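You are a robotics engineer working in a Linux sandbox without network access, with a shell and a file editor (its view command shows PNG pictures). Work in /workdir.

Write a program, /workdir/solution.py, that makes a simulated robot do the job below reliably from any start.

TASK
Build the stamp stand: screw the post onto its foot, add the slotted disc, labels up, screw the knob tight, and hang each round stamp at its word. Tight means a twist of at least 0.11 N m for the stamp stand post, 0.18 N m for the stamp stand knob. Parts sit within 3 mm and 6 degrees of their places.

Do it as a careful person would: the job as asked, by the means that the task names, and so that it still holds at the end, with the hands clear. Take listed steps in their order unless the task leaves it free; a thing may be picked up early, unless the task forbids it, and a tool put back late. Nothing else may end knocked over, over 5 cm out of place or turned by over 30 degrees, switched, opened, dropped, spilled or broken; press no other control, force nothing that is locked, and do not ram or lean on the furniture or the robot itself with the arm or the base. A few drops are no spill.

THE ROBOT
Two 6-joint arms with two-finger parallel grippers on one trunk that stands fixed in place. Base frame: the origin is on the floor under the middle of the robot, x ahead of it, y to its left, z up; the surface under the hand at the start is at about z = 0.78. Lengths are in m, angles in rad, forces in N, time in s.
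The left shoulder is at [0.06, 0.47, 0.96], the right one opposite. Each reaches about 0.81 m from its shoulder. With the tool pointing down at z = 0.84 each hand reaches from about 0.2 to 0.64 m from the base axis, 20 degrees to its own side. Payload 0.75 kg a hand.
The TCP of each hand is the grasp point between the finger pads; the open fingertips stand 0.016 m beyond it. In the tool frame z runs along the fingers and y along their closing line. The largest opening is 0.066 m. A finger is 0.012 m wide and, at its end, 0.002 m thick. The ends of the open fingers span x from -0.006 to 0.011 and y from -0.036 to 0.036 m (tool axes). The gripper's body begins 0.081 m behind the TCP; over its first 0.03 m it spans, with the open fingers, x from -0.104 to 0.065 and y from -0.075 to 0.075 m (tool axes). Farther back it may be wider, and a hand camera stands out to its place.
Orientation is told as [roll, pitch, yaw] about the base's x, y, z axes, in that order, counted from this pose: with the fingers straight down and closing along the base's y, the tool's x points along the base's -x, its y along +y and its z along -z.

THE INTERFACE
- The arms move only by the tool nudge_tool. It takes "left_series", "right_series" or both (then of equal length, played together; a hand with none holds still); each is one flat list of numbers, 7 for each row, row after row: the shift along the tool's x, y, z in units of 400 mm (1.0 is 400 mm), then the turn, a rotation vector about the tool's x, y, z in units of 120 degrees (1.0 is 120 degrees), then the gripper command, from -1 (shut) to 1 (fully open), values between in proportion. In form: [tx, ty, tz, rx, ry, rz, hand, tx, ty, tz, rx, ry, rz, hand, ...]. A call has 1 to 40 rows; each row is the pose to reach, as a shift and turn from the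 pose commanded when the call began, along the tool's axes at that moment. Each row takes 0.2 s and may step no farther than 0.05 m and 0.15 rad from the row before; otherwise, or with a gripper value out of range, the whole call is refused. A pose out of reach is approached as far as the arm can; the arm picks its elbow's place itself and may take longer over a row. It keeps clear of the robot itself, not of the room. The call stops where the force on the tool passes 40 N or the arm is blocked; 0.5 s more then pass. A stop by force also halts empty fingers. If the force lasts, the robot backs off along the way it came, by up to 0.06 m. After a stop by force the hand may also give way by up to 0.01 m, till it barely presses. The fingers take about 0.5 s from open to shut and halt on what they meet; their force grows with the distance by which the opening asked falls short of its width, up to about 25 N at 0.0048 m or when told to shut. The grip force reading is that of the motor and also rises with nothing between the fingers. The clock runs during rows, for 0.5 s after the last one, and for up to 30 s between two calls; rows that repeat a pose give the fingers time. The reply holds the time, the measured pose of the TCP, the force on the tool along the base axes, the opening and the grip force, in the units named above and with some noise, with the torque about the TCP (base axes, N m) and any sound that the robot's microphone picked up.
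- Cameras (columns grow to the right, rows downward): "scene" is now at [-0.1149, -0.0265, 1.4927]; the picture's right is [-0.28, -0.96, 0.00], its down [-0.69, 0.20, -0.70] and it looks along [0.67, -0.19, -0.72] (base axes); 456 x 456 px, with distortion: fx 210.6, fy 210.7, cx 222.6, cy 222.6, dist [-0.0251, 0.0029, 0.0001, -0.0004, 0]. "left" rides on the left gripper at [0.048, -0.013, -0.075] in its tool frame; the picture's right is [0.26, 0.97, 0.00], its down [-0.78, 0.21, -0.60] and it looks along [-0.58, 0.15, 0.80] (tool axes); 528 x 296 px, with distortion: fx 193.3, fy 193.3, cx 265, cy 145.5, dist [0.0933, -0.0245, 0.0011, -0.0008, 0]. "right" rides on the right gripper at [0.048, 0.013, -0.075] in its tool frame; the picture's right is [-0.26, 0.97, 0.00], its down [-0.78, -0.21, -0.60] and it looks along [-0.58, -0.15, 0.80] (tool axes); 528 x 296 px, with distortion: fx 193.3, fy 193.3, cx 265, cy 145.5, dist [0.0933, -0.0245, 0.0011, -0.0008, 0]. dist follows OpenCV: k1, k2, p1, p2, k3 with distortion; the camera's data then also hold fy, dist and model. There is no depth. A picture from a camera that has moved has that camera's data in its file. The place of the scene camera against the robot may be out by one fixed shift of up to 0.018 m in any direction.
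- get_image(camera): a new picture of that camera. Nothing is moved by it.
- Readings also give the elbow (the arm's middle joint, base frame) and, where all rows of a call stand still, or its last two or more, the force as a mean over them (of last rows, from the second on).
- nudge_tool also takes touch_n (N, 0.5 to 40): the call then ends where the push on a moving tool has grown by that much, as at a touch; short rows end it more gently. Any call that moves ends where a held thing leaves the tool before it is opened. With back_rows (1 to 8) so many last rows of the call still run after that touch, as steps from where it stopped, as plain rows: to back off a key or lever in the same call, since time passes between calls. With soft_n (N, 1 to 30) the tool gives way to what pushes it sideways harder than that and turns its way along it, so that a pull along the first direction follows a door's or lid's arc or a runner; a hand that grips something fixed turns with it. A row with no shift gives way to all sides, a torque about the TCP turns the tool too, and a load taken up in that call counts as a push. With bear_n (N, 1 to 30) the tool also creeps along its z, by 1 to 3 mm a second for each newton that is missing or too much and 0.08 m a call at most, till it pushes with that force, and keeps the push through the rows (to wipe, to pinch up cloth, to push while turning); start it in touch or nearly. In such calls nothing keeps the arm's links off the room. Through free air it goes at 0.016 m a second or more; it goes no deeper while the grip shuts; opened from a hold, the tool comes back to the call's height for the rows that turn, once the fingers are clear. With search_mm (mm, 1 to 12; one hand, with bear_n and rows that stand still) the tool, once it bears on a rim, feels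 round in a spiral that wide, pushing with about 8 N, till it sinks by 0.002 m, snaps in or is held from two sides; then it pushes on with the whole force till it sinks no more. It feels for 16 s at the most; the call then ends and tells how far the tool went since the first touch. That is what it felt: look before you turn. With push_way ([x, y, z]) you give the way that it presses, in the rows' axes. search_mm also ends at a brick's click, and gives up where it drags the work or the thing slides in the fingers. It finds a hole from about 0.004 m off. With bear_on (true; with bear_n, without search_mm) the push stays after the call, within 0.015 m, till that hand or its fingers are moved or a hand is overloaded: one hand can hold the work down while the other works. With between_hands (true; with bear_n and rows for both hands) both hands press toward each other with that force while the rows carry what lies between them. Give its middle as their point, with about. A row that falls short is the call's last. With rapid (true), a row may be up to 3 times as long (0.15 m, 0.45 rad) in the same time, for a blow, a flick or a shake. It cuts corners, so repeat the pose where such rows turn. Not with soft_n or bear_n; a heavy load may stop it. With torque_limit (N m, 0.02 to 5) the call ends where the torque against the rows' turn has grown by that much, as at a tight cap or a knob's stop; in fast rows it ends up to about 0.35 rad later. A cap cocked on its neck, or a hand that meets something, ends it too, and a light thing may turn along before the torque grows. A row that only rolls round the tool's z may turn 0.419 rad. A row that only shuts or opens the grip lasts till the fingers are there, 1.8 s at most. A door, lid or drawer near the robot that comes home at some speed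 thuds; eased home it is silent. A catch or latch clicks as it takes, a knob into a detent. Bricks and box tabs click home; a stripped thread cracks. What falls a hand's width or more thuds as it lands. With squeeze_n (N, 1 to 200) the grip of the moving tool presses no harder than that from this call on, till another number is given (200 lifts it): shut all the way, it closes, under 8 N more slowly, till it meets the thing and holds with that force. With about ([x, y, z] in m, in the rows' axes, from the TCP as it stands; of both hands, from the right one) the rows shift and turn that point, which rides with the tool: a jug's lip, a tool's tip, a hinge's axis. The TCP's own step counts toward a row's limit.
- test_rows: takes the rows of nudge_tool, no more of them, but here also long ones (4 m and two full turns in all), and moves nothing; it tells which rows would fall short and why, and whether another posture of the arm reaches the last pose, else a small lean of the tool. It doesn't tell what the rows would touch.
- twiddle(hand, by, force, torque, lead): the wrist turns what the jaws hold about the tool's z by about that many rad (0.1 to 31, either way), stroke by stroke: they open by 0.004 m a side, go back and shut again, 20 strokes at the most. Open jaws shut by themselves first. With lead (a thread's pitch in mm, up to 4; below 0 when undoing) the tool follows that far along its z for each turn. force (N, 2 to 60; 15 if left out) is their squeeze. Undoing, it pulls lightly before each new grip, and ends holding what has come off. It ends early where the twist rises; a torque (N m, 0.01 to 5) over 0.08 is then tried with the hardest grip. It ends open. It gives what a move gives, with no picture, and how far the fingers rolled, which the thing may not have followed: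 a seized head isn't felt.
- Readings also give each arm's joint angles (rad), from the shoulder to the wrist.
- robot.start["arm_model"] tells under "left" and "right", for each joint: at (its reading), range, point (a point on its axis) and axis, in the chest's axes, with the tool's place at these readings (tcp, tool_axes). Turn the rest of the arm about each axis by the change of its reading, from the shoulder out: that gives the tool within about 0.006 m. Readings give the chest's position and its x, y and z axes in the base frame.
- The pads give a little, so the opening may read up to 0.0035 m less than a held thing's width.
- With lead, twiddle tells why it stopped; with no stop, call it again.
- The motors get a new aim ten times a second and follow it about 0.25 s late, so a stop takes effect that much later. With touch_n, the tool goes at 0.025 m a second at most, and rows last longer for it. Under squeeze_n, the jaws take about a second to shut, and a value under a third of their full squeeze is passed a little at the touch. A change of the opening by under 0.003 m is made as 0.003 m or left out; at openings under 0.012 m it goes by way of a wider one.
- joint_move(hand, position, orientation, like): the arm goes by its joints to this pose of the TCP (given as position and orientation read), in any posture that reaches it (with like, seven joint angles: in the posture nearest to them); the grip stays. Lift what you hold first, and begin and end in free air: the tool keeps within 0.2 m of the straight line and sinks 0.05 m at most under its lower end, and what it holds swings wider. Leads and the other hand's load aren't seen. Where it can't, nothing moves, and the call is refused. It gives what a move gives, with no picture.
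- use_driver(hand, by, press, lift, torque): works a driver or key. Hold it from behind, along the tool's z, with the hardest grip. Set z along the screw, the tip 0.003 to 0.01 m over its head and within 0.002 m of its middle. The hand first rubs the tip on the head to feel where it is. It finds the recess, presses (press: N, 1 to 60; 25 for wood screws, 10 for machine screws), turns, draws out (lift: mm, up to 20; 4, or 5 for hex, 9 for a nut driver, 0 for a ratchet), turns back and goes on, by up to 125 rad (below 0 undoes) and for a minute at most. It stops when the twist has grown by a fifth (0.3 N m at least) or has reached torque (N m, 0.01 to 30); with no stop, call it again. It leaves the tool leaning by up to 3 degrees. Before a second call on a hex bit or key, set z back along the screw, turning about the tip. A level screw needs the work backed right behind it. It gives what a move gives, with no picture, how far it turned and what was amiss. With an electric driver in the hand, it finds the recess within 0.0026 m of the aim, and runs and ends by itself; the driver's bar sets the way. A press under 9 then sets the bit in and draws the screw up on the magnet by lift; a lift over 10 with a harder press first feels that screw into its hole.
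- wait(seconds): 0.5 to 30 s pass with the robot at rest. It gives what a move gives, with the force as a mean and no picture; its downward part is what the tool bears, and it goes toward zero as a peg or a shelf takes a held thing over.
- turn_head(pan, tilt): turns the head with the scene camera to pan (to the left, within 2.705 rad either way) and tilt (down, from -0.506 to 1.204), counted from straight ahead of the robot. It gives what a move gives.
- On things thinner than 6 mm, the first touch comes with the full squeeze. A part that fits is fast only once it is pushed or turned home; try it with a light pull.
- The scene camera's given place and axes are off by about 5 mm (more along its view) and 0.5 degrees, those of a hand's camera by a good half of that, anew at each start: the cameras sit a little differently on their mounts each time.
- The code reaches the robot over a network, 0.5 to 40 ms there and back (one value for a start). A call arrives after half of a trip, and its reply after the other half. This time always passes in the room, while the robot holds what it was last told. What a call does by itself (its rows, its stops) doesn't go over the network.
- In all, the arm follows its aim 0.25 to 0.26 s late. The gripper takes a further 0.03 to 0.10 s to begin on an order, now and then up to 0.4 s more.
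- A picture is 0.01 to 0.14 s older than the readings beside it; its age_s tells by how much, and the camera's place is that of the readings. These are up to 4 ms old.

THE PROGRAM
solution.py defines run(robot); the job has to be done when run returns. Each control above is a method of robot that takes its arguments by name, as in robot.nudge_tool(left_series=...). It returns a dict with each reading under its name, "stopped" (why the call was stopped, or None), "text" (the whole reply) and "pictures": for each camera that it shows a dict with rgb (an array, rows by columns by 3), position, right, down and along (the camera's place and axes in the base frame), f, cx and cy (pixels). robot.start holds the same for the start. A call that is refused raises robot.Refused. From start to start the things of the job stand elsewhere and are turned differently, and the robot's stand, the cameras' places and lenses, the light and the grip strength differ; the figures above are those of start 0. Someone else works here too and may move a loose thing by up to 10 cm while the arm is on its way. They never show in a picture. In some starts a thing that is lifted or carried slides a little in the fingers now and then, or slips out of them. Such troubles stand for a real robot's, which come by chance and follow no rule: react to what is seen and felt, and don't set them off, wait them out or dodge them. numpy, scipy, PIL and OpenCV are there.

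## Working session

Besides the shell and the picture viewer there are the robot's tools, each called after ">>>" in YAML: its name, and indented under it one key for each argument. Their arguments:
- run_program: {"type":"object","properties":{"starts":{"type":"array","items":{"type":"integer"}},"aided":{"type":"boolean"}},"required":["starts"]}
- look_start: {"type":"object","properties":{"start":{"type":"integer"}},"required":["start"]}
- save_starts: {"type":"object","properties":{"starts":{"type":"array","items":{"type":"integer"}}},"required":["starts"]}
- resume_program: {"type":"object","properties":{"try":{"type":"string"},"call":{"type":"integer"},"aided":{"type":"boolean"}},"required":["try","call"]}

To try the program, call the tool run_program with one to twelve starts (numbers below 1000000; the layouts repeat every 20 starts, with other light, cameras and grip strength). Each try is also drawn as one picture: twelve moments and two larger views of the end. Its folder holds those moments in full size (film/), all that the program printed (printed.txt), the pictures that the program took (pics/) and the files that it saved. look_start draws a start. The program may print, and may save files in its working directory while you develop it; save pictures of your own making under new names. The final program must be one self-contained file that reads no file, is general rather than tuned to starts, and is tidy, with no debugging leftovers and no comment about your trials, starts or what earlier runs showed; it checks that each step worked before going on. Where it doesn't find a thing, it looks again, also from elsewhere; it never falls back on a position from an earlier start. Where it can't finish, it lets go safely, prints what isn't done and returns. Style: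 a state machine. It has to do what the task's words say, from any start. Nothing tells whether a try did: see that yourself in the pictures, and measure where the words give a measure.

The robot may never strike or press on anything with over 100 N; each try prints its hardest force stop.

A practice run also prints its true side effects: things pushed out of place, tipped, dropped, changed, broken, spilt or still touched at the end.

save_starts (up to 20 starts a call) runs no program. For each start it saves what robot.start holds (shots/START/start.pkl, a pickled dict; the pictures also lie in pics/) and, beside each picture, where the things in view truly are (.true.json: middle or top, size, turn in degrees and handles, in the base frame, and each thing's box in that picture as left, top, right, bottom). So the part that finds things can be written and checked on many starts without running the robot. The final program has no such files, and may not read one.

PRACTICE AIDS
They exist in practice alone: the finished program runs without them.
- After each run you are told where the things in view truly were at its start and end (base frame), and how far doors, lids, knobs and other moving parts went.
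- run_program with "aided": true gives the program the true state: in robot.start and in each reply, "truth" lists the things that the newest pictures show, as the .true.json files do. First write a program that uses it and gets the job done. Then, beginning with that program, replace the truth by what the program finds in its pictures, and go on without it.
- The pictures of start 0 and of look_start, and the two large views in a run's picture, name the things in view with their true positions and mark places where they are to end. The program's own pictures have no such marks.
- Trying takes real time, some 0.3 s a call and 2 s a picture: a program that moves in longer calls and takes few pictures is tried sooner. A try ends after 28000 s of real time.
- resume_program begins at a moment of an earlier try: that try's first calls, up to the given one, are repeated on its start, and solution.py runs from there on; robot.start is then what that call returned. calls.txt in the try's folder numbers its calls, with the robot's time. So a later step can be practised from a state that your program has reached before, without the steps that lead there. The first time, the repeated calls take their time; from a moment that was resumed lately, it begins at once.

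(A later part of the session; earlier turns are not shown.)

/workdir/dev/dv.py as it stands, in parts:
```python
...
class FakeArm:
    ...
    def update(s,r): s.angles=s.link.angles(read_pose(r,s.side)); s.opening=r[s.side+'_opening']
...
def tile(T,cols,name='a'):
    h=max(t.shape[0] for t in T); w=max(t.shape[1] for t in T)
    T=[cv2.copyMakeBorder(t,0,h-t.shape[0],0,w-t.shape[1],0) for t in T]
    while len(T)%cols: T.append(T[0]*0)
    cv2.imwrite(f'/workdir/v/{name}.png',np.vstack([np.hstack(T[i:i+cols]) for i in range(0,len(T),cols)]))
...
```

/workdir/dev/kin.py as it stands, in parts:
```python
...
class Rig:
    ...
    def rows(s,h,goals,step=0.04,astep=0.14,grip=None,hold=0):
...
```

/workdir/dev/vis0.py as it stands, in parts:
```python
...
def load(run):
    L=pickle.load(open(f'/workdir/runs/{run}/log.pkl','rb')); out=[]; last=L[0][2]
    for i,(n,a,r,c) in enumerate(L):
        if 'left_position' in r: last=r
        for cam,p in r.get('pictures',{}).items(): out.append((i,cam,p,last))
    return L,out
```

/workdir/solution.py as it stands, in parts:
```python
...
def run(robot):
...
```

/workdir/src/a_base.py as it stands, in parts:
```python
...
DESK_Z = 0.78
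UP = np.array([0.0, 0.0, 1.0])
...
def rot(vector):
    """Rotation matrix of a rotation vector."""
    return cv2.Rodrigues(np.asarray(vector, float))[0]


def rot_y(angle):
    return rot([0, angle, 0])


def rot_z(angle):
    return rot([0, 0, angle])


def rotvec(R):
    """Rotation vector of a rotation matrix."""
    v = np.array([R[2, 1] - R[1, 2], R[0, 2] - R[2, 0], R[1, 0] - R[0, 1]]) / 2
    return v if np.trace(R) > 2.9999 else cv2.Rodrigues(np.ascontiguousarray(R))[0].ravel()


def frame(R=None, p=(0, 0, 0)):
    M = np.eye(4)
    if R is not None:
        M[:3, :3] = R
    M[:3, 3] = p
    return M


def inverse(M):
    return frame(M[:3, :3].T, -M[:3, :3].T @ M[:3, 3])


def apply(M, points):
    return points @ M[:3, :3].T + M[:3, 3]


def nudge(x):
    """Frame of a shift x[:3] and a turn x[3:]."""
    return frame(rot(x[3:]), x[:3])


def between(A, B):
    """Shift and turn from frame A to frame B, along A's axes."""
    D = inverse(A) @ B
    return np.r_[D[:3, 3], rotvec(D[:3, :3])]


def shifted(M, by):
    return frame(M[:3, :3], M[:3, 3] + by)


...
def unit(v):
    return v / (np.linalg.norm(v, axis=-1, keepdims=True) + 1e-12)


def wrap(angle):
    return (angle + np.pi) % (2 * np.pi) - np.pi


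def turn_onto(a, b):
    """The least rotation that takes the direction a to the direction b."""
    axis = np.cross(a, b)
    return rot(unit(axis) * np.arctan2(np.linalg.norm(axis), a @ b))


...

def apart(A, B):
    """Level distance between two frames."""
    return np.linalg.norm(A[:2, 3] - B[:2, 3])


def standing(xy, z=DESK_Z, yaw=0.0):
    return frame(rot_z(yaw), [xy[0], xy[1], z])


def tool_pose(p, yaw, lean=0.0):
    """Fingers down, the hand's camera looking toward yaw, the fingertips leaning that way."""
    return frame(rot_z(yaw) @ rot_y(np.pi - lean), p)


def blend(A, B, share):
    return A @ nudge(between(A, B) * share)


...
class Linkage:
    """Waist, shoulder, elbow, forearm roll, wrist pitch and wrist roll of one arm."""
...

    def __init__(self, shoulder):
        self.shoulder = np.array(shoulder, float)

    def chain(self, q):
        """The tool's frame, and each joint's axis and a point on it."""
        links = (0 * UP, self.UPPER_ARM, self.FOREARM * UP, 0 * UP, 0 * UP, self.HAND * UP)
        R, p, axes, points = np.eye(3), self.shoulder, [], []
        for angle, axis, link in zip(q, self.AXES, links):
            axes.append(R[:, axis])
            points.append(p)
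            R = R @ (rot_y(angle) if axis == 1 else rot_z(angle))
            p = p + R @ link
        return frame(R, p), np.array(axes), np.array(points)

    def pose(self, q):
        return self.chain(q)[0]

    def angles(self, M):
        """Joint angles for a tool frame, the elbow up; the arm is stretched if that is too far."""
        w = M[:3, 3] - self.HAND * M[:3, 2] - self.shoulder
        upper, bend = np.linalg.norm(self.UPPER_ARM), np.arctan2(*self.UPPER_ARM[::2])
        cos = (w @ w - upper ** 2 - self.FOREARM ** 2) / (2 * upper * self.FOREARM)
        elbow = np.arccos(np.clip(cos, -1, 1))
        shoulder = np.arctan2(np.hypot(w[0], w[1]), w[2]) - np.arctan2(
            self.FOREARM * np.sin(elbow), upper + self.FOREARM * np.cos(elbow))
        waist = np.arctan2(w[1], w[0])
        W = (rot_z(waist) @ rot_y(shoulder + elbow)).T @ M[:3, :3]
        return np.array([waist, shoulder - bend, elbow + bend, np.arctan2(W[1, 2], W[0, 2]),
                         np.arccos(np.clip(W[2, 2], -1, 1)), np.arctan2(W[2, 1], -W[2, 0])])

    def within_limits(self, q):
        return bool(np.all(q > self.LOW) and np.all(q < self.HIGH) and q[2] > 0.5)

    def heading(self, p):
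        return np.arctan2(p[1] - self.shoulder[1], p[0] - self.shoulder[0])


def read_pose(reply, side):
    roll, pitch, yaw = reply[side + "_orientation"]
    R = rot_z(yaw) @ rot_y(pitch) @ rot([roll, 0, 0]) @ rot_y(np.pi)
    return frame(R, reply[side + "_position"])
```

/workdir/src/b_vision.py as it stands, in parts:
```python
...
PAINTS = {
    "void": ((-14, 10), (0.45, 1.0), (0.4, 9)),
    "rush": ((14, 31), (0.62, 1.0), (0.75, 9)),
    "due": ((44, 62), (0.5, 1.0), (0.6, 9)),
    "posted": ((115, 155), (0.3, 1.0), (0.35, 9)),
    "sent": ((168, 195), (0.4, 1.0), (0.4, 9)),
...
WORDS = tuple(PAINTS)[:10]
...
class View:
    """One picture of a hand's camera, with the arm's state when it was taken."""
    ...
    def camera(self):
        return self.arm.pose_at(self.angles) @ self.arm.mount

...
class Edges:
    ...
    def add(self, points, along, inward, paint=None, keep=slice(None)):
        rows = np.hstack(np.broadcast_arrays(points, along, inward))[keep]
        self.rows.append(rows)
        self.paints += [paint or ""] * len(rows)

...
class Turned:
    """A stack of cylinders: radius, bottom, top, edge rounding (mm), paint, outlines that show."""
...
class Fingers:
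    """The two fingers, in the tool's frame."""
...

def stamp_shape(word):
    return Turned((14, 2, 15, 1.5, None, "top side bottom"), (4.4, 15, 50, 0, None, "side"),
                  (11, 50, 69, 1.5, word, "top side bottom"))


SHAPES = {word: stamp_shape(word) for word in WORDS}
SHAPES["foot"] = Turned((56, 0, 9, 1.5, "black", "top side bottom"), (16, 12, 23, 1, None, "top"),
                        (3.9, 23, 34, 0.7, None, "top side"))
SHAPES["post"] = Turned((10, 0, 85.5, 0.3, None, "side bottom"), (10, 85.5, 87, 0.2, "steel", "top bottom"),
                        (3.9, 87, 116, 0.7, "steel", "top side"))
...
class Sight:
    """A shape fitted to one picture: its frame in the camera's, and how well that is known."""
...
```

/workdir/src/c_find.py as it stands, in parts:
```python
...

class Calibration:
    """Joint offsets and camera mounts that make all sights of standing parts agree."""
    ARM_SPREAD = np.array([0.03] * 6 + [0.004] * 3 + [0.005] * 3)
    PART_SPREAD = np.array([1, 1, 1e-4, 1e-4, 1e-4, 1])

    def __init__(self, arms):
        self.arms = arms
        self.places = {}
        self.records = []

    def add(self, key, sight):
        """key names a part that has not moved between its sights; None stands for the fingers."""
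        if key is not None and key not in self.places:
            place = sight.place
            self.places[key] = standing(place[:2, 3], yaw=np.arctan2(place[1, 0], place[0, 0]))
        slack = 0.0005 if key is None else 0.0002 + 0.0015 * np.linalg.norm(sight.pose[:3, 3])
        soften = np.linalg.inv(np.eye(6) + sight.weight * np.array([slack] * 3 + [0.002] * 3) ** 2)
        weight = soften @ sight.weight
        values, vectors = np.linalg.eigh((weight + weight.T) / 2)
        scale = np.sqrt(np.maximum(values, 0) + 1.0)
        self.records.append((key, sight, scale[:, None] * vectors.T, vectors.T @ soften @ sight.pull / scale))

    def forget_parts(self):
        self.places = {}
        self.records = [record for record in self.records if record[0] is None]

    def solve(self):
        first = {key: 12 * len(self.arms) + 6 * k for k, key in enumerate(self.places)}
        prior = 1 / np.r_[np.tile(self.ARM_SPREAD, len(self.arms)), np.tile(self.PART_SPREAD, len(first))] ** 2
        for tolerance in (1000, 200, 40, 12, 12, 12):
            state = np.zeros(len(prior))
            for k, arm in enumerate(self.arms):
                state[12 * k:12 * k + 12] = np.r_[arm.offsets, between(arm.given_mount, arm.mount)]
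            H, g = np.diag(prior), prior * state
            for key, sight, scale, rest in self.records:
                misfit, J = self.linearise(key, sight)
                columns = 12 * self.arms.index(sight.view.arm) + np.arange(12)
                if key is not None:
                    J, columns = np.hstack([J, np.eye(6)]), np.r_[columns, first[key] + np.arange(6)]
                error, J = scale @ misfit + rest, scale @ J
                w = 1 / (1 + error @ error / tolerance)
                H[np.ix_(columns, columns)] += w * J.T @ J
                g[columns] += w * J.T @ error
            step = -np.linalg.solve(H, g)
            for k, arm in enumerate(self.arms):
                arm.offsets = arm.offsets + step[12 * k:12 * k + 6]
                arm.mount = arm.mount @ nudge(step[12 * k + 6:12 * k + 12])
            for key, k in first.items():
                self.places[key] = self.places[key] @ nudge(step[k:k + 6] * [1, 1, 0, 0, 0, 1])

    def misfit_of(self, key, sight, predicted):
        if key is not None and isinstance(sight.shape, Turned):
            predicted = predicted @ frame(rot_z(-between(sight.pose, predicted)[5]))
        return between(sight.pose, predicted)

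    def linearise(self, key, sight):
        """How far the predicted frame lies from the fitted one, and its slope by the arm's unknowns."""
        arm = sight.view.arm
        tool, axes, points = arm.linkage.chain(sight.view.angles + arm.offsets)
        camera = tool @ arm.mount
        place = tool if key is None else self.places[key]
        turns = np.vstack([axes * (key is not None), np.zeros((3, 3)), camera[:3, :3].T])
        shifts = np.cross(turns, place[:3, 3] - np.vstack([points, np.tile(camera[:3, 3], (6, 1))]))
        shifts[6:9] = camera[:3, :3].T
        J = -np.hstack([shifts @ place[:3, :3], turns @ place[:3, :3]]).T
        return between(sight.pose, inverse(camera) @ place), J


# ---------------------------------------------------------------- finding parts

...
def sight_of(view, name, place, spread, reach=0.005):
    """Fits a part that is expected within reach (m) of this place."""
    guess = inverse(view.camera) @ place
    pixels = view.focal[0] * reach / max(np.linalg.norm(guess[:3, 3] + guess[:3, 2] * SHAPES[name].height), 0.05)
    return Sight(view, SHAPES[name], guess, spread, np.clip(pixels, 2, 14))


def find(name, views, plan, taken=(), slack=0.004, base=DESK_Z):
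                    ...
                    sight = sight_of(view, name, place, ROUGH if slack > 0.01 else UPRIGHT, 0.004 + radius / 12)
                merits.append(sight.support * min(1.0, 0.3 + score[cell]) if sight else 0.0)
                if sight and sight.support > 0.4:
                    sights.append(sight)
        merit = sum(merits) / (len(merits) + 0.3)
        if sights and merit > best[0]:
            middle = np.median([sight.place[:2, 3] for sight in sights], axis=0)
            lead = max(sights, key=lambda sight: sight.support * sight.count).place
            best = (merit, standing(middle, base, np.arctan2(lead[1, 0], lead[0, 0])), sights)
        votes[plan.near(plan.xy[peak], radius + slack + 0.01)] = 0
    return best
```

View /workdir/v/a.png

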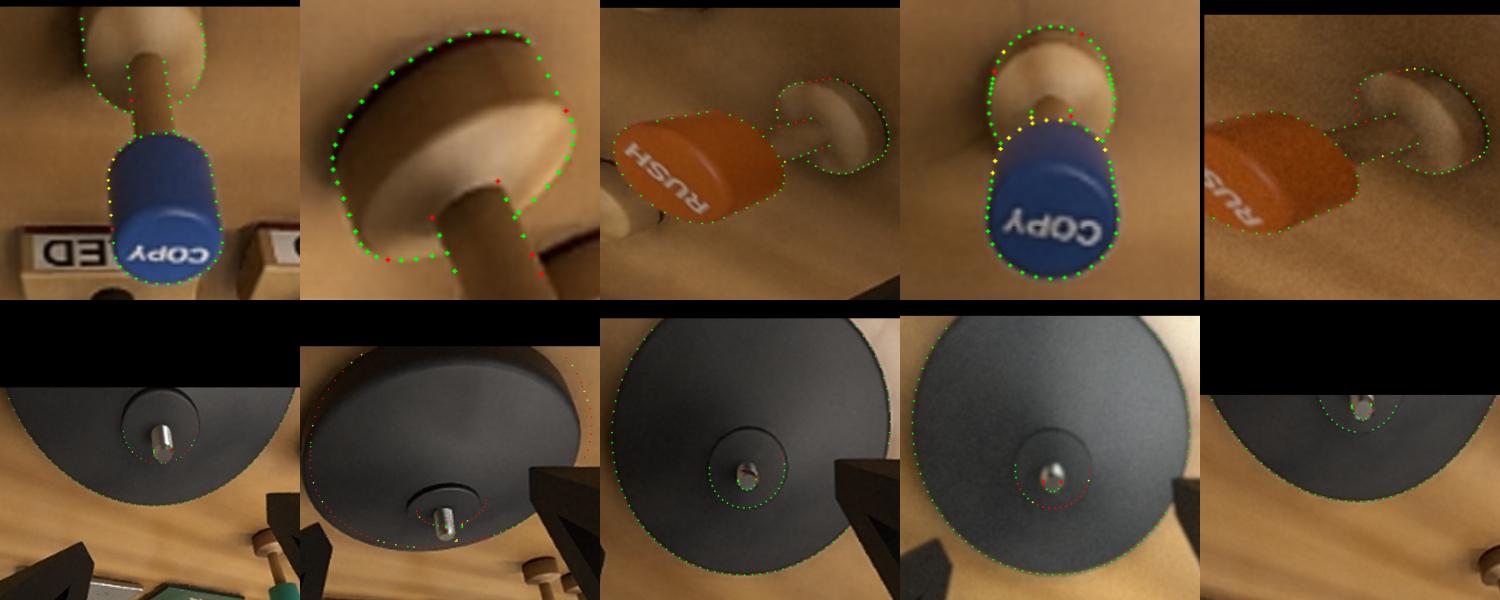

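```bash
cd /workdir; python3 - <<'E'
s=open('src/b_vision.py').read()
a=s.index('def stamp_shape'); b=s.index('SHAPES["post"]')
s=s[:a]+'''def stamp_shape(word):
    return Turned((13.5, 1.4, 16.4, 0.6, None, "top side bottom"), (4.2, 16.4, 51, 0, None, "side"),
                  (10.6, 51, 69.4, 0.7, word, "top side bottom"))


SHAPES = {word: stamp_shape(word) for word in WORDS}
SHAPES["foot"] = Turned((55.6, 0, 13.8, 2.8, "black", "top side bottom"), (14.8, 13.8, 22.5, 0.3, None, "top"),
                        (3.6, 22.5, 34.3, 0.7, None, "top side"))
'''+s[b:]
open('src/b_vision.py','w').write(s)
E
cd dev; cat > u7.py <<'E'
from u5 import *
from scipy.optimize import least_squares
D=pickle.load(open('D.pkl','rb')); D2=pickle.load(open('D2.pkl','rb'))
for w in WORDS:
    h,s,v=PAINTS[w]
    if w not in('rush','final','credit'): PAINTS[w]=(h,s,(0.15,9))
def torques(L,q):
    M,ax,pt=L.chain(q)
    ms=[(0.8,(pt[1]+pt[2])/2,1),(0.8,pt[2]*.5+pt[4]*.5,3),(0.12,pt[4]*.9+M[:3,3]*.1,4),(0.65,M[:3,3]-0.10*M[:3,2]-0.01*M[:3,0],5)]
    tau=np.zeros(6)
    for m,p,l in ms:
        for j in range(l+1): tau[j]+=ax[j]@np.cross(p-pt[j],[0,0,-9.81*m])
    return tau
for k,((V,pl),(_,t)) in enumerate(zip(D2,D)):
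    a=V[0].arm; cal=Calibration([a]); cal.places=dict(pl)
    for v in [v for v in V if v.opening>.06][:8:2]:
        S=Sight(v,Fingers(v.opening),inverse(a.mount),[.004]*3+[.005]*3,reach=4)
        if S.support>.7: cal.add(None,S)
    for v in V:
        for n,p in pl.items():
            if np.linalg.norm(v.camera[:3,3]-p[:3,3])>.33: continue
            s=sight_of(v,n,p,[.008,.008,.005,.02,.02,.1],.008)
            if s.support>.65 and s.shown>.5:
                cal.add(n,s)
                if k==0 and v.run[:3]=='006': print(v.i,n,round(float(s.support),2),between(p,s.place)*1000)
    tau={id(v):torques(a.linkage,v.angles) for v in V}; yaw=np.arctan2(pl['disc'][1,0],pl['disc'][0,0]); names=list(pl)
    def res(x,show=False):
        x=x/1000; L=Linkage([0,0,0]); L.UPPER_ARM=Linkage.UPPER_ARM*(1+x[24]/.3); L.FOREARM=.3+x[25]; L.HAND=.2+x[26]
        B=frame(None,a.linkage.shoulder)@nudge(x[12:18]); X=a.given_mount@nudge(x[6:12]); R=[]; C={}
        for key,s,sc,rest in cal.records:
            v=s.view
            if key is None: pr=inverse(X)
            else:
                if id(v) not in C: C[id(v)]=inverse(B@L.pose(v.angles*(1+x[28:34])+x[:6]+x[18:24]*tau[id(v)])@X)
                j=34+2*names.index(key); pr=C[id(v)]@standing(t[key]+x[j:j+2],yaw=(yaw+x[27])*(key=='disc'))
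            e=sc@between(s.pose,pr)+rest; R.append(e/(1+e@e/20)**.35)
        return np.concatenate(R)
    base=np.r_[[30]*6,[4]*3,[5]*3,[1e-3]*15,100,[1e-3]*6,[.35]*(2*len(names))]
    for label,ix,sg in(('none',[],[]),('basexy',[12,13],[10,10]),('base6',range(12,17),[10]*5),('comp',range(19,23),[20,20,50,50]),('len',[24,25,26],[10]*3),('gain',range(28,34),[20]*6),('all',list(range(12,17))+list(range(19,23))+[24,25,26]+list(range(28,34)),[10]*5+[20,20,50,50]+[5]*3+[10]*6)):
        sig=base.copy(); sig[list(ix)]=sg; free=np.nonzero(sig>.01)[0]
        def full(y): x=np.zeros(len(sig)); x[free]=y; return x
        x0=np.zeros(len(sig)); x0[:6]=a.offsets*1000; x0[6:12]=between(a.given_mount,a.mount)*1000
        r=least_squares(lambda y:np.r_[res(full(y)),y/sig[free]],x0[free],max_nfev=12); x=full(r.x)
        print(k,label,len(cal.records),round(2*r.cost),x[:6],x[list(ix)])
E
time python3 u7.py
```

```text
21 void 0.93 [ 0.02 -0.15 -0.21  3.55 -7.96 -0.06]
21 sent 0.83 [ 0.42 -1.25 -0.31 -5.16 -6.86  3.01]
21 foot 0.8 [-0.26 -0.57 -0.1  -1.42 -7.61  0.02]
23 rush 0.79 [ 1.97 -3.67  2.29 -2.35 -4.84 -4.09]
23 sent 0.84 [  3.52  -3.17   2.26   5.37 -14.28   0.15]
23 foot 0.78 [ 3.02 -2.3   2.14 -2.58 -7.72  0.33]
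25 void 0.81 [ 0.01 -0.07  0.02 -2.77 -7.93 -0.4 ]
25 sent 0.86 [  0.11  -0.44  -0.38 -10.41   0.38  -0.34]
25 audit 0.79 [ -2.85  -6.28  -2.16 -25.74  -8.99   1.08]
25 foot 0.95 [ 0.15 -0.58  0.62  0.13  0.52 -0.03]
27 copy 0.9 [-0.37 -0.06  0.85  0.86 -5.16 -0.02]
29 copy 0.88 [-0.64  0.55 -0.21  0.07  2.1   0.06]
31 copy 0.84 [ 0.3   0.01  0.21 -0.41 -0.44 -0.05]
33 copy 0.87 [-0.11  0.15  0.94  0.55 -1.81 -0.08]
35 due 0.81 [ 0.08  0.44 -0.68 -5.86 -4.26  0.12]
0 none 76 1045 [  2.67  30.27 -37.72 -37.72  63.93   3.76] []
0 basexy 76 459 [ 12.6    6.97  -6.97 -38.29  58.55   9.12] [9.77 2.38]
0 base6 76 379 [ 13.13  -4.72   3.45 -36.56  51.54   7.93] [11.86  2.93  2.46 -5.86  7.86]
0 comp 76 988 [  2.47  39.53 -42.82 -36.97  62.97   4.31] [ -1.67   1.55 -37.74  -0.96]
0 len 76 980 [  2.66  23.68 -27.68 -37.48  62.59   5.06] [ 2.27  2.71 -0.02]
0 gain 76 660 [ 18.64  34.7  -32.77 -39.7   63.79   7.3 ] [-19.81 -13.8   -3.22   0.6   -1.75   0.79]
0 all 76 348 [ 14.1    3.82  14.53 -35.64  37.26   7.23] [ 11.46   2.61   4.16  -6.85   8.08  -2.09   0.87 -21.73   9.24   1.38   1.44   1.15  -1.78   7.61  -3.15  -1.4    6.01  -0.33]
1 none 71 422 [ -5.81  -5.16   5.9   23.41 -11.69 -69.14] []
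1 basexy 71 397 [ -8.57  -0.13  -1.74  23.73  -9.03 -70.57] [-2.12  0.39]
1 base6 71 394 [ -8.16   3.97  -1.48  23.21 -11.67 -70.01] [-2.36  0.09  1.4   1.15 -1.3 ]
1 comp 71 406 [ -5.7   -7.68   8.    23.14 -13.11 -68.39] [ 0.43 -0.21 -3.49 -9.69]
1 len 71 413 [ -5.84  -3.42   4.3   23.28 -12.08 -69.01] [ 0.89 -1.17  1.23]
1 gain 71 400 [ -7.48  -7.19   3.77  23.8  -18.65 -69.43] [ 2.41  4.49  2.4   1.49  4.68 -0.5 ]
1 all 71 380 [ -6.41  12.06  -3.75  23.1  -13.91 -69.73] [ -3.14  -0.51   0.17   1.23  -1.16   0.07  -0.36 -21.3  -10.54   0.55  -1.06  -1.49  -2.38  -5.95  -0.95  -4.69   0.27  -0.2 ]
2 none 57 271 [  8.86   0.41  -1.39 -19.5   -3.89  13.26] []
2 basexy 57 253 [  5.85   0.97  -1.64 -20.29  -3.55  13.01] [-0.9   1.55]
2 base6 57 216 [  5.42   1.97   1.81 -18.42  -6.96  13.03] [-0.82  2.06  0.92 -2.36 -3.37]
2 comp 57 256 [  8.96  -6.77   5.32 -19.77  -4.43  13.56] [ 1.2  -1.86 -2.34 -1.5 ]
2 len 57 250 [  8.79   4.61   0.19 -19.46  -9.69  13.67] [ 2.16 -1.49  0.62]
2 gain 57 246 [ 12.03  -2.09  -6.73 -20.27  -5.86  14.49] [-3.54 10.09  3.28 -0.48  1.1   0.13]
2 all 57 209 [  3.01  -8.26   8.16 -18.55  -5.18  12.84] [ 0.52  3.03 -2.42 -2.62 -2.28  1.62 -4.07 -8.27  3.18 -0.12 -2.12 -0.92  3.39 -4.67  1.51 -1.97  2.49 -0.16]
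3 none 54 300 [-16.37   3.15  -8.81  38.61  19.09  13.68] []
3 basexy 54 273 [-11.37  -3.14  -0.22  38.43  16.92  15.28] [ 3.11 -0.58]
3 base6 54 262 [-10.25  -3.06   2.06  37.65  13.13  15.69] [ 3.68 -1.13  1.55  1.09  3.1 ]
3 comp 54 296 [-16.45   6.29 -10.61  38.75  19.49  13.52] [-0.55  0.39 -0.69  2.47]
3 len 54 298 [-16.41   2.01  -8.8   38.63  20.32  13.49] [-0.68  0.5  -0.59]
3 gain 54 286 [-13.86   4.96  -2.64  38.16  22.67  13.93] [-3.01 -8.01 -3.57  0.17 -3.22 -0.02]
3 all 54 255 [-11.31  -7.19  -5.88  37.29  14.12  15.91] [ 5.52 -0.68 -0.6   1.37  4.79  0.81 -1.78  7.89  5.17  0.05 -3.28  0.45  3.21  0.12  4.3   1.93  1.97 -0.37]
real	0m50.042s
user	1m14.479s
sys	0m1.154s
```

```bash
cd /workdir/dev; cat > u8.py <<'E'
from dv import *
def torques(L,q):
    M,ax,pt=L.chain(q)
    ms=[(0.8,(pt[1]+pt[2])/2,1),(0.8,pt[2]*.5+pt[4]*.5,3),(0.75,M[:3,3]-0.11*M[:3,2]-0.01*M[:3,0],5)]
    tau=np.zeros(6)
    for m,p,l in ms:
        for j in range(l+1): tau[j]+=ax[j]@np.cross(p-pt[j],[0,0,-9.81*m])
    return tau
for run in('005_start0','005_start4','005_start6','005_start15','004_start0','004_start20'):
  Lg=pickle.load(open(f'/workdir/runs/{run}/log.pkl','rb'))
  for side in('right','left'):
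    k=Linkage([.06,.47*(1 if side=='left' else -1),.96]); rows=[]; prev=None
    for n,a,r,c in Lg:
        if c is None or 'left_position' not in r: continue
        qc=k.angles(c[side]); qm=k.angles(read_pose(r,side))
        if prev is not None and n=='nudge_tool' and side+'_series' in a and not r['stopped']:
            qb=k.angles(blend(prev[0],c[side],.85)); d=(qc-qb)/.15
            rows.append(np.r_[qm-qc,d,qm-prev[1],torques(k,qm)])
        prev=(c[side],qm)
    if len(rows)<8: continue
    R=np.array(rows); out=[]
    for j in range(6):
        ok=(abs(R[:,6+j])>.04)&(R[:,6+j]*R[:,12+j]>0)&(abs(R[:,j])<.08); s=np.sign(R[ok,6+j]); t=R[ok,18+j]; e=R[ok,j]*1000
        if ok.sum()<5: out.append(f'j{j}: -'); continue
        A=np.stack([t,-s,-s*abs(t)] if j in(1,2) else [t,-s] if j in(3,4) else [-s],1); x=np.linalg.lstsq(A,e,rcond=None)[0]
        out.append(f'j{j}: {np.round(x,1).tolist()} sd{np.std(e-A@x):.1f}')
    print(run,side[0],len(R),' | '.join(out))
print(R[:,18:].min(0),R[:,18:].max(0))
E
python3 u8.py; python3 - <<'E'
import pickle
L=pickle.load(open('/workdir/runs/005_start4/log.pkl','rb'))
print([ (len(a.get('right_series',[]))//7) for n,a,r,c in L if n=='nudge_tool'][:12]); print(L[4][2]['text'])
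E
```

```text
005_start0 r 32 j0: [3.2] sd2.3 | j1: [1.3, 8.4, 1.1] sd2.6 | j2: [0.8, 10.0, -0.8] sd2.9 | j3: [22.6, 0.2] sd4.8 | j4: [7.3, 5.3] sd3.0 | j5: [3.5] sd5.1
005_start0 l 15 j0: - | j1: [0.2, 22.8, -0.8] sd1.0 | j2: [0.2, 81.7, -21.1] sd2.9 | j3: - | j4: [32.3, 5.9] sd2.9 | j5: -
005_start4 r 32 j0: [2.7] sd1.3 | j1: [1.7, 5.8, 2.1] sd2.7 | j2: [-0.0, 1.5, 1.2] sd2.3 | j3: [33.4, -1.3] sd3.0 | j4: [11.3, 3.0] sd2.7 | j5: [3.2] sd6.3
005_start4 l 15 j0: - | j1: - | j2: - | j3: - | j4: - | j5: -
005_start6 r 32 j0: [2.2] sd2.7 | j1: [1.4, 9.0, 1.4] sd3.5 | j2: [0.4, -11.7, 6.8] sd4.2 | j3: [35.4, -1.0] sd5.2 | j4: [7.1, 3.8] sd3.6 | j5: [4.6] sd3.7
005_start6 l 15 j0: - | j1: [-0.1, 23.8, -0.9] sd0.8 | j2: [2.8, 116.0, -31.6] sd0.5 | j3: - | j4: [-16.3, 4.5] sd3.6 | j5: -
005_start15 r 32 j0: [-0.4] sd3.6 | j1: [1.7, 18.0, -0.9] sd3.3 | j2: [-0.7, 54.7, -15.2] sd4.6 | j3: [57.2, -1.2] sd5.9 | j4: [12.9, 4.4] sd4.7 | j5: [4.2] sd7.1
005_start15 l 15 j0: - | j1: [0.9, 7.4, 1.9] sd1.6 | j2: [1.2, -15.9, 6.5] sd3.8 | j3: - | j4: [2.9, 4.7] sd3.7 | j5: -
004_start0 r 62 j0: [2.1] sd0.7 | j1: [3.9, 6.7, 1.8] sd1.5 | j2: [1.8, 8.9, -0.0] sd2.5 | j3: [35.3, 1.8] sd2.1 | j4: [11.3, 6.2] sd2.9 | j5: [4.0] sd2.9
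004_start20 r 62 j0: [2.8] sd2.4 | j1: [-0.8, 50.8, -12.2] sd25.6 | j2: [2.3, 10.7, -0.4] sd2.7 | j3: [-18.6, 3.1] sd3.6 | j4: [-6.4, 8.7] sd1.8 | j5: [3.9] sd3.8
[ 0.    2.73  2.33 -0.06 -0.05 -0.  ] [0.   5.81 3.43 0.17 0.37 0.02]
[0, 4, 4, 11, 10, 10, 20, 10, 19, 3, 6, 10]
time_s: 3.1
left_position: [0.3294, 0.198, 1.0151]
left_orientation: [-0.002, 0.012, -0.599]
left_ft_force: [6.4, -8.0, 2.0]
left_moment: [0.23, 0.14, 0.01]
left_opening: 0.066
left_finger_force: 0.0
left_joint angles: [0.787, 0.096, 0.0, 1.604, 0.005, 1.456, 0.188]
left_elbow: [0.122, 0.4083, 1.2528]
right_position: [0.4599, -0.5121, 0.9915]
right_orientation: [0.003, 0.002, -0.106]
right_ft_force: [-7.7, 1.6, -0.8]
right_moment: [-0.04, 0.23, -0.02]
right_opening: 0.066
right_finger_force: 0.2
right_joint angles: [-0.106, 0.164, 0.0, 1.59, 0.003, 1.389, -0.002]
right_elbow: [0.167, -0.482, 1.246]
right joints allow a turn about the tool's z of: [2.967, -2.967]
chest position: [0.0001, 0.0001, 0.9598]
chest axes: [[1.0, 0.0, 0.0], [0.0, 1.0, 0.0], [0.0, 0.0, 1.0]]
head pan, tilt: [-0.246, 0.74]
```

```bash
cd /workdir; python3 - <<'E'
s=open('src/a_base.py').read()
s=s.replace('''    def __init__(self, shoulder):
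        self.shoulder = np.array(shoulder, float)
''','''    def __init__(self, shoulder):
        self.base = frame(None, shoulder)
''').replace("R, p, axes, points = np.eye(3), self.shoulder, [], []","R, p, axes, points = self.base[:3, :3], self.base[:3, 3], [], []")
s=s.replace("        w = M[:3, 3] - self.HAND * M[:3, 2] - self.shoulder\n","        M = inverse(self.base) @ M\n        w = M[:3, 3] - self.HAND * M[:3, 2]\n")
s=s.replace("np.arctan2(p[1] - self.shoulder[1], p[0] - self.shoulder[0])","np.arctan2(p[1] - self.base[1, 3], p[0] - self.base[0, 3])")
s=s.replace('''    def heading(self, p):''','''    def gravity(self, q):
        """The torque of the arm's own weight on each joint."""
        tool, axes, points = self.chain(q)
        masses = ((0.8, (points[1] + points[2]) / 2, 2), (0.8, (points[2] + points[4]) / 2, 4),
                  (0.75, apply(tool, np.array([-0.01, 0, -0.11])), 6))
        return sum((np.cross(middle - points, -9.81 * mass * UP) * axes).sum(1) * (np.arange(6) < borne_by)
                   for mass, middle, borne_by in masses)

    def heading(self, p):''')
open('src/a_base.py','w').write(s)
s=open('src/c_find.py').read()
a=s.index('class Calibration'); b=s.index('# ---------------------------------------------------------------- finding')
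s=s[:a]+'''class Calibration:
    """Joint offsets, arm bases and camera mounts that make all sights of standing parts agree."""
    ARM_SPREAD = np.array([0.025] * 6 + [0.006] * 3 + [0.005, 0.005, 0.001] + [0.004] * 3 + [0.005] * 3)
    PART_SPREAD = np.array([1, 1, 1e-5, 1e-5, 1e-5, 1])

    def __init__(self, arms):
        self.arms = arms
        self.places = {}
        self.records = []

    def add(self, key, sight):
        """key names a part that has not moved between its sights; None stands for the fingers."""
        if key is not None and key not in self.places:
            self.places[key] = standing(sight.place[:2, 3], yaw=yaw_of(sight.place))
        slack = 0.0005 if key is None else 0.0002 + 0.0015 * np.linalg.norm(sight.pose[:3, 3])
        soften = np.linalg.inv(np.eye(6) + sight.weight * np.array([slack] * 3 + [0.002] * 3) ** 2)
        weight = soften @ sight.weight
        values, vectors = np.linalg.eigh((weight + weight.T) / 2)
        scale = np.sqrt(np.maximum(values, 0) + 1.0)
        self.records.append((key, sight.view.arm, sight.view.angles, sight.pose,
                             scale[:, None] * vectors.T, vectors.T @ soften @ sight.pull / scale))

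    def forget_parts(self):
        self.places = {}
        self.records = [record for record in self.records if record[0] is None]

    def solve(self, tolerances=(1000, 200, 40, 12, 12, 12)):
        size = len(self.ARM_SPREAD)
        first = {arm: size * k for k, arm in enumerate(self.arms)}
        first.update({key: size * len(self.arms) + 6 * k for k, key in enumerate(self.places)})
        prior = 1 / np.r_[np.tile(self.ARM_SPREAD, len(self.arms)), np.tile(self.PART_SPREAD, len(self.places))] ** 2
        for tolerance in tolerances:
            H = np.diag(prior)
            g = prior * np.r_[np.concatenate([arm.errors for arm in self.arms]), np.zeros(6 * len(self.places))]
            for key, arm, angles, pose, scale, rest in self.records:
                misfit, J = self.linearise(key, arm, angles, pose)
                columns = first[arm] + np.arange(size)
                if key is not None:
                    J, columns = np.hstack([J, np.eye(6)]), np.r_[columns, first[key] + np.arange(6)]
                error, J = scale @ misfit + rest, scale @ J
                w = 1 / (1 + error @ error / tolerance)
                H[np.ix_(columns, columns)] += w * J.T @ J
                g[columns] += w * J.T @ error
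            step = -np.linalg.solve(H, g)
            for arm in self.arms:
                arm.set_errors(arm.errors + step[first[arm]:][:size])
            for key in self.places:
                self.places[key] = self.places[key] @ nudge(step[first[key]:][:6] * [1, 1, 0, 0, 0, 1])

    def linearise(self, key, arm, angles, pose):
        """How far the predicted frame lies from the fitted one, and its slope by the arm's errors."""
        tool, axes, points = arm.linkage.chain(angles + arm.offsets)
        camera = tool @ arm.mount
        place = tool if key is None else self.places[key]
        motions = [np.hstack([np.cross(axes, place[:3, 3] - points), axes])]
        for M in (arm.linkage.base, camera):
            own = M[:3, :3].T
            motions += [np.hstack([own, 0 * own]), np.hstack([np.cross(own, place[:3, 3] - M[:3, 3]), own])]
        motions = np.vstack(motions)
        if key is None:
            motions[:12] = 0
        J = -np.hstack([motions[:, :3] @ place[:3, :3], motions[:, 3:] @ place[:3, :3]]).T
        return between(pose, inverse(camera) @ place), J


'''+s[b:]
s=s.replace("np.arctan2(lead[1, 0], lead[0, 0])","yaw_of(lead)")
open('src/c_find.py','w').write(s)
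s=open('src/a_base.py').read()
s=s.replace('''def apart(A, B):''','''def yaw_of(M):
    return np.arctan2(M[1, 0], M[0, 0])


def apart(A, B):''')
open('src/a_base.py','w').write(s)
s=open('src/b_vision.py').read()
for w,old in (("due","(0.6, 9)"),("posted","(0.35, 9)"),("sent","(0.4, 9)"),("copy","(0.4, 9)"),("audit","(0.4, 9)"),("void","(0.4, 9)")):
    import re
    s=re.sub(r'("%s": \(.*), \(0\.\d+, 9\)\),'%w, r'\1, (0.2, 9)),', s)
open('src/b_vision.py','w').write(s)
E
cat > src/d_arm.py <<'E'
from c_find import *  # BUILD
# ---------------------------------------------------------------- moving an arm

FULL_OPENING = 0.066
FAST, SLOW = 0.17, 0.05  # m/s


class Trouble(Exception):
    """A step did not go as planned."""


class Arm:
    """One arm. Poses given to it are true ones; it allows for its errors, sag and friction."""
    ROW_TIME = 0.2
    SAG = np.array([0, 3.6, 2.4, 40, 14, 0]) / 1000            # rad per N m of weight
    FRICTION = np.array([3, 7, 9, 3, 7, 4]) / 1000             # rad by which a joint trails its aim
    LOAD_FRICTION = np.array([0, 1.8, 0, 0, 0, 0]) / 1000      # more of that per N m
    LEVERS = np.array([0.45, 0.45, 0.35, 0.2, 0.2, 0.07])      # m at the work per rad

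    def __init__(self, robot, side):
        self.robot, self.side = robot, side
        shoulder = [0.06, 0.47 if side == "left" else -0.47, 0.96]
        self.nominal, self.linkage = Linkage(shoulder), Linkage(shoulder)
        picture = robot.start["pictures"][side]
        u, _, v = np.linalg.svd(np.array([picture["right"], picture["down"], picture["along"]]).T)
        self.given_mount = inverse(read_pose(robot.start, side)) @ frame(u @ v, picture["position"])
        self.set_errors(np.zeros(18))
        self.light = None
        self.held, self.hold = None, None  # the part in the fingers and its frame in the tool's
        self.aimed_opening = FULL_OPENING
        self.lag = {-1: np.zeros(6), 1: np.zeros(6)}  # learnt rest of each joint's error, by its way
        self.read(robot.start)
        self.lose_track()

    def set_errors(self, errors):
        self.errors, self.offsets = errors, errors[:6]
        self.linkage.base = self.nominal.base @ nudge(errors[6:12])
        self.mount = self.given_mount @ nudge(errors[12:])

    def read(self, reply):
        self.reply = reply
        self.angles = self.nominal.angles(read_pose(reply, self.side))
        self.opening = reply[self.side + "_opening"]

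    def pose_at(self, angles):
        return self.linkage.pose(angles + self.offsets)

    def angles_for(self, pose):
        return self.linkage.angles(pose) - self.offsets

    @property
    def pose(self):
        return self.pose_at(self.angles)

    def reaches(self, pose):
        return self.linkage.within_limits(self.angles_for(pose))

    def look(self):
        return View(self.robot.get_image(camera=self.side)["pictures"][self.side], self)

    def aim(self, angles, ways):
        """The command that brings the joints to these angles, each moving its way (-1, 0 or 1)."""
        weight = self.nominal.gravity(angles)
        lag = (self.lag[1] * (1 + ways) + self.lag[-1] * (1 - ways)) / 2
        return self.nominal.pose(angles - self.SAG * weight - lag
                                 + ways * (self.FRICTION + self.LOAD_FRICTION * abs(weight)))

    def lose_track(self):
        """After a call that moved the robot's aim by itself, that aim is only roughly known."""
        self.command, self.tracking = self.aim(self.angles, np.zeros(6)), False

    def regain_track(self):
        """Gives the robot an absolute aim again; to be called in free air."""
        if not self.tracking:
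            self.command = self.aim(self.angles, np.zeros(6))
            R = self.command[:3, :3] @ rot_y(np.pi)
            turn = [np.arctan2(R[2, 1], R[2, 2]), -np.arcsin(R[2, 0]), np.arctan2(R[1, 0], R[0, 0])]
            self.read(self.robot.joint_move(hand=self.side, position=self.command[:3, 3].tolist(),
                                            orientation=[float(a) for a in turn],
                                            like=list(self.reply[self.side + "_joint angles"])))
            self.tracking = True

    def send(self, commands, **options):
        """Plays commanded poses as rows; returns why the robot stopped, or None."""
        rows, last = [], self.command
        for command in commands:
            step = between(last, command)
            count = int(max(np.linalg.norm(step[:3]) / 0.049, np.linalg.norm(step[3:]) / 0.147)) + 1
            rows += [blend(last, command, (k + 1) / count) for k in range(count)]
            last = command
        grip = float(np.clip(2 * self.aimed_opening / FULL_OPENING - 1, -1, 1))
        units = np.array([0.4] * 3 + [np.radians(120)] * 3)
        for start in range(0, len(rows), 40):
            part = rows[start:start + 40]
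            series = [float(x) for row in part for x in (*between(self.command, row) / units, grip)]
            self.read(self.robot.nudge_tool(**{self.side + "_series": series}, **options))
            self.command = part[-1]
            if self.reply["stopped"] or "bear_n" in options or "torque_limit" in options:
                self.lose_track()
                break
        return self.reply["stopped"]

    def leg(self, start, end, speed):
        """Poses along a straight leg, eased at its ends; the wrist rolls the way that it can."""
        def split(M):
            tilt = turn_onto(-UP, M[:3, 2])
            yaw = yaw_of(tilt.T @ M[:3, :3] @ rot_y(np.pi))
            heading = self.linkage.heading(M[:3, 3])
            return np.r_[M[:3, 3], rotvec(tilt), heading + wrap(yaw - heading)]
        a, b = split(start), split(end)
        seconds = max(np.linalg.norm((b - a)[:3]) / speed, np.linalg.norm((b - a)[3:]) / (3.2 * speed))
        count = int(np.ceil(seconds / self.ROW_TIME + 0.7))
        t = np.arange(1, count + 1) / count
        shares = t - 0.35 * np.sin(2 * np.pi * t) / (2 * np.pi)
        return [frame(rot(x[3:6]) @ rot_z(x[6]) @ rot_y(np.pi), x[:3]) for x in a + shares[:, None] * (b - a)]

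    def follow(self, poses, free=True, **options):
        """Takes the tool through these poses, one a row; in free air it learns from the result."""
        commands, ways, last = [], np.zeros(6), self.angles
        for pose in poses:
            angles = self.angles_for(pose)
            ways = np.where(abs(angles - last) * self.LEVERS > 0.00012, np.sign(angles - last), ways)
            commands.append(self.aim(angles, ways))
            last = angles
        before = self.angles
        resting = self.aim(last, ways * [1, 0, 0, 1, 1, 1])
        stopped = self.send(commands + [commands[-1], resting], **options)
        if free and self.tracking:
            stuck = abs(self.angles - before) < 0.0003
            for way, lag in self.lag.items():
                lag += np.clip(self.angles - last, -0.004, 0.004) * (ways == way) * np.where(stuck, 1.2, 0.7)
        return stopped

    def move(self, *poses, speed=FAST, free=True, **options):
        path, start = [], self.pose
        for pose in poses:
            path += self.leg(start, pose, speed)
            start = pose
        stopped = self.follow(path, free, **options)
        if stopped:
            raise Trouble(f"the {self.side} arm stopped: {stopped}")

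    def miss(self, pose):
        error = between(pose, self.pose)
        return max(np.linalg.norm(error[:3]), 0.08 * np.linalg.norm(error[3:]))

    def settle(self, pose, tolerance=0.0006):
        """Corrects the tool's pose in free air until it is this close."""
        for _ in range(5):
            if self.miss(pose) < tolerance:
                break
            self.move(pose, speed=SLOW)

    def set_opening(self, opening, **options):
        self.aimed_opening = opening
        return self.send([self.command] * 3, **options)

    def pause(self, seconds=0.5):
        self.read(self.robot.wait(seconds=seconds))


E
cat > dev/harness.py <<'E'
"dev only: records replies, saves the job's state at each step, resumes"
import sys,pickle,os,time,traceback; sys.path.insert(0,'/workdir/src')
import numpy as np
np.set_printoptions(precision=2,suppress=True,linewidth=200)
class Rec:
    def __init__(s,robot,n=0):
        s._r=robot; s.start=robot.start; s.Refused=robot.Refused; s.n=n; s.f=open('log.pkl','wb'); pickle.dump((n,'start',{},robot.start),s.f); s.t=0; s.truth={}
    def __getattr__(s,name):
        if name.startswith('_'): raise AttributeError(name)
        def call(**k):
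            r=getattr(s._r,name)(**k); s.n+=1; s.t=r.get('time_s',s.t)
            for t in r.get('truth') or []: s.truth[t['name']]=t
            pickle.dump((s.n,name,k,r),s.f); s.f.flush()
            return r
        return call
    def __reduce__(s): return (int,(0,))
def readlog(run):
    out=[]
    with open(f'/workdir/runs/{run}/log.pkl','rb') as f:
        while True:
            try: out.append(pickle.load(f))
            except EOFError: return out
def save(job,tag):
    pickle.dump(job,open(f'state_{job.robot.n:04d}_{tag}.pkl','wb'))
def load(path,robot=None):
    job=pickle.load(open(path,'rb')); job.robot=robot
    for a in job.arms: a.robot=robot
    return job
E
cat > solution.py <<'E'
import sys; sys.path.insert(0,'/workdir/dev')
from harness import *
from d_arm import *
def look_pose(arm,xy,yaw,lean,dist):
    target=np.array([*xy,DESK_Z+0.03]); h=arm.linkage.heading(target); axis=np.array([np.sin(h),-np.cos(h),0])
    for extra in np.radians(np.arange(0,46,5)):
        R=rot(axis*extra)@tool_pose([0,0,0],np.radians(yaw),np.radians(lean))[:3,:3]
        M=frame(R,target-R@(arm.mount[:3,3]+dist*unit(np.array([-.23,0,1]))))
        if arm.reaches(M): return M
def run(robot):
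    robot=Rec(robot); L,R=Arm(robot,'left'),Arm(robot,'right')
    for a,P in((L,[((.30,.05),0,0,.26),((.42,.05),-10,0,.26),((.52,.05),0,10,.26),((.39,.2),-80,-10,.26),((.39,.09),-100,0,.26),((.39,-.02),-70,0,.24),((.36,.05),-150,10,.24)]),
               (R,[((.39,-.58),90,0,.26),((.39,-.47),110,-10,.26),((.39,-.36),70,10,.26),((.39,-.25),90,0,.26),((.39,-.14),110,0,.26),((.39,-.03),70,0,.26),((.28,-.2),0,0,.26),((.4,-.2),-10,-10,.26),((.5,-.25),0,10,.26),((.38,-.4),-60,0,.26),((.4,-.5),-130,10,.24),((.4,-.5),0,25,.24),((.4,-.5),20,-25,.24)])):
        a.regain_track()
        for k,p in enumerate(P):
            M=look_pose(a,*p); t=robot.t; a.move(M); e=(a.angles-a.angles_for(M))*1000; q=a.angles
            a.look(); a.pause(0.5); print(a.side,k,M[:3,3],'t%.1f'%(robot.t-t),'err',e,'drift',(a.angles-q)*1000,'miss %.2f'%(a.miss(M)*1000))
            if k%3==1:
                for i in range(4):
                    a.move(M,speed=SLOW); print('    fix',(a.angles-a.angles_for(M))*1000,'miss %.2f'%(a.miss(M)*1000))
                    if a.miss(M)<.0004: break
        print(a.lag[1]*1000,a.lag[-1]*1000)
        if a is L: a.move(tool_pose([.27,.33,1.05],-.6))
    M=R.pose
    M=tool_pose([.42,-.45,.95],0); R.move(M); R.settle(M)
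    for d in([0,0,-.03],[.003,0,0],[-.003,.002,0],[0,0,.002],[0,0,-.004],[.02,.02,0],[0,0,-.012],[-.001,-.001,0],[0,0,.03]):
        M=shifted(M,d); R.move(M,speed=SLOW); print(d,(R.angles-R.angles_for(M))*1000,between(M,R.pose)*1000,R.reply['right_ft_force'])
E

```

```text
(no output)
```

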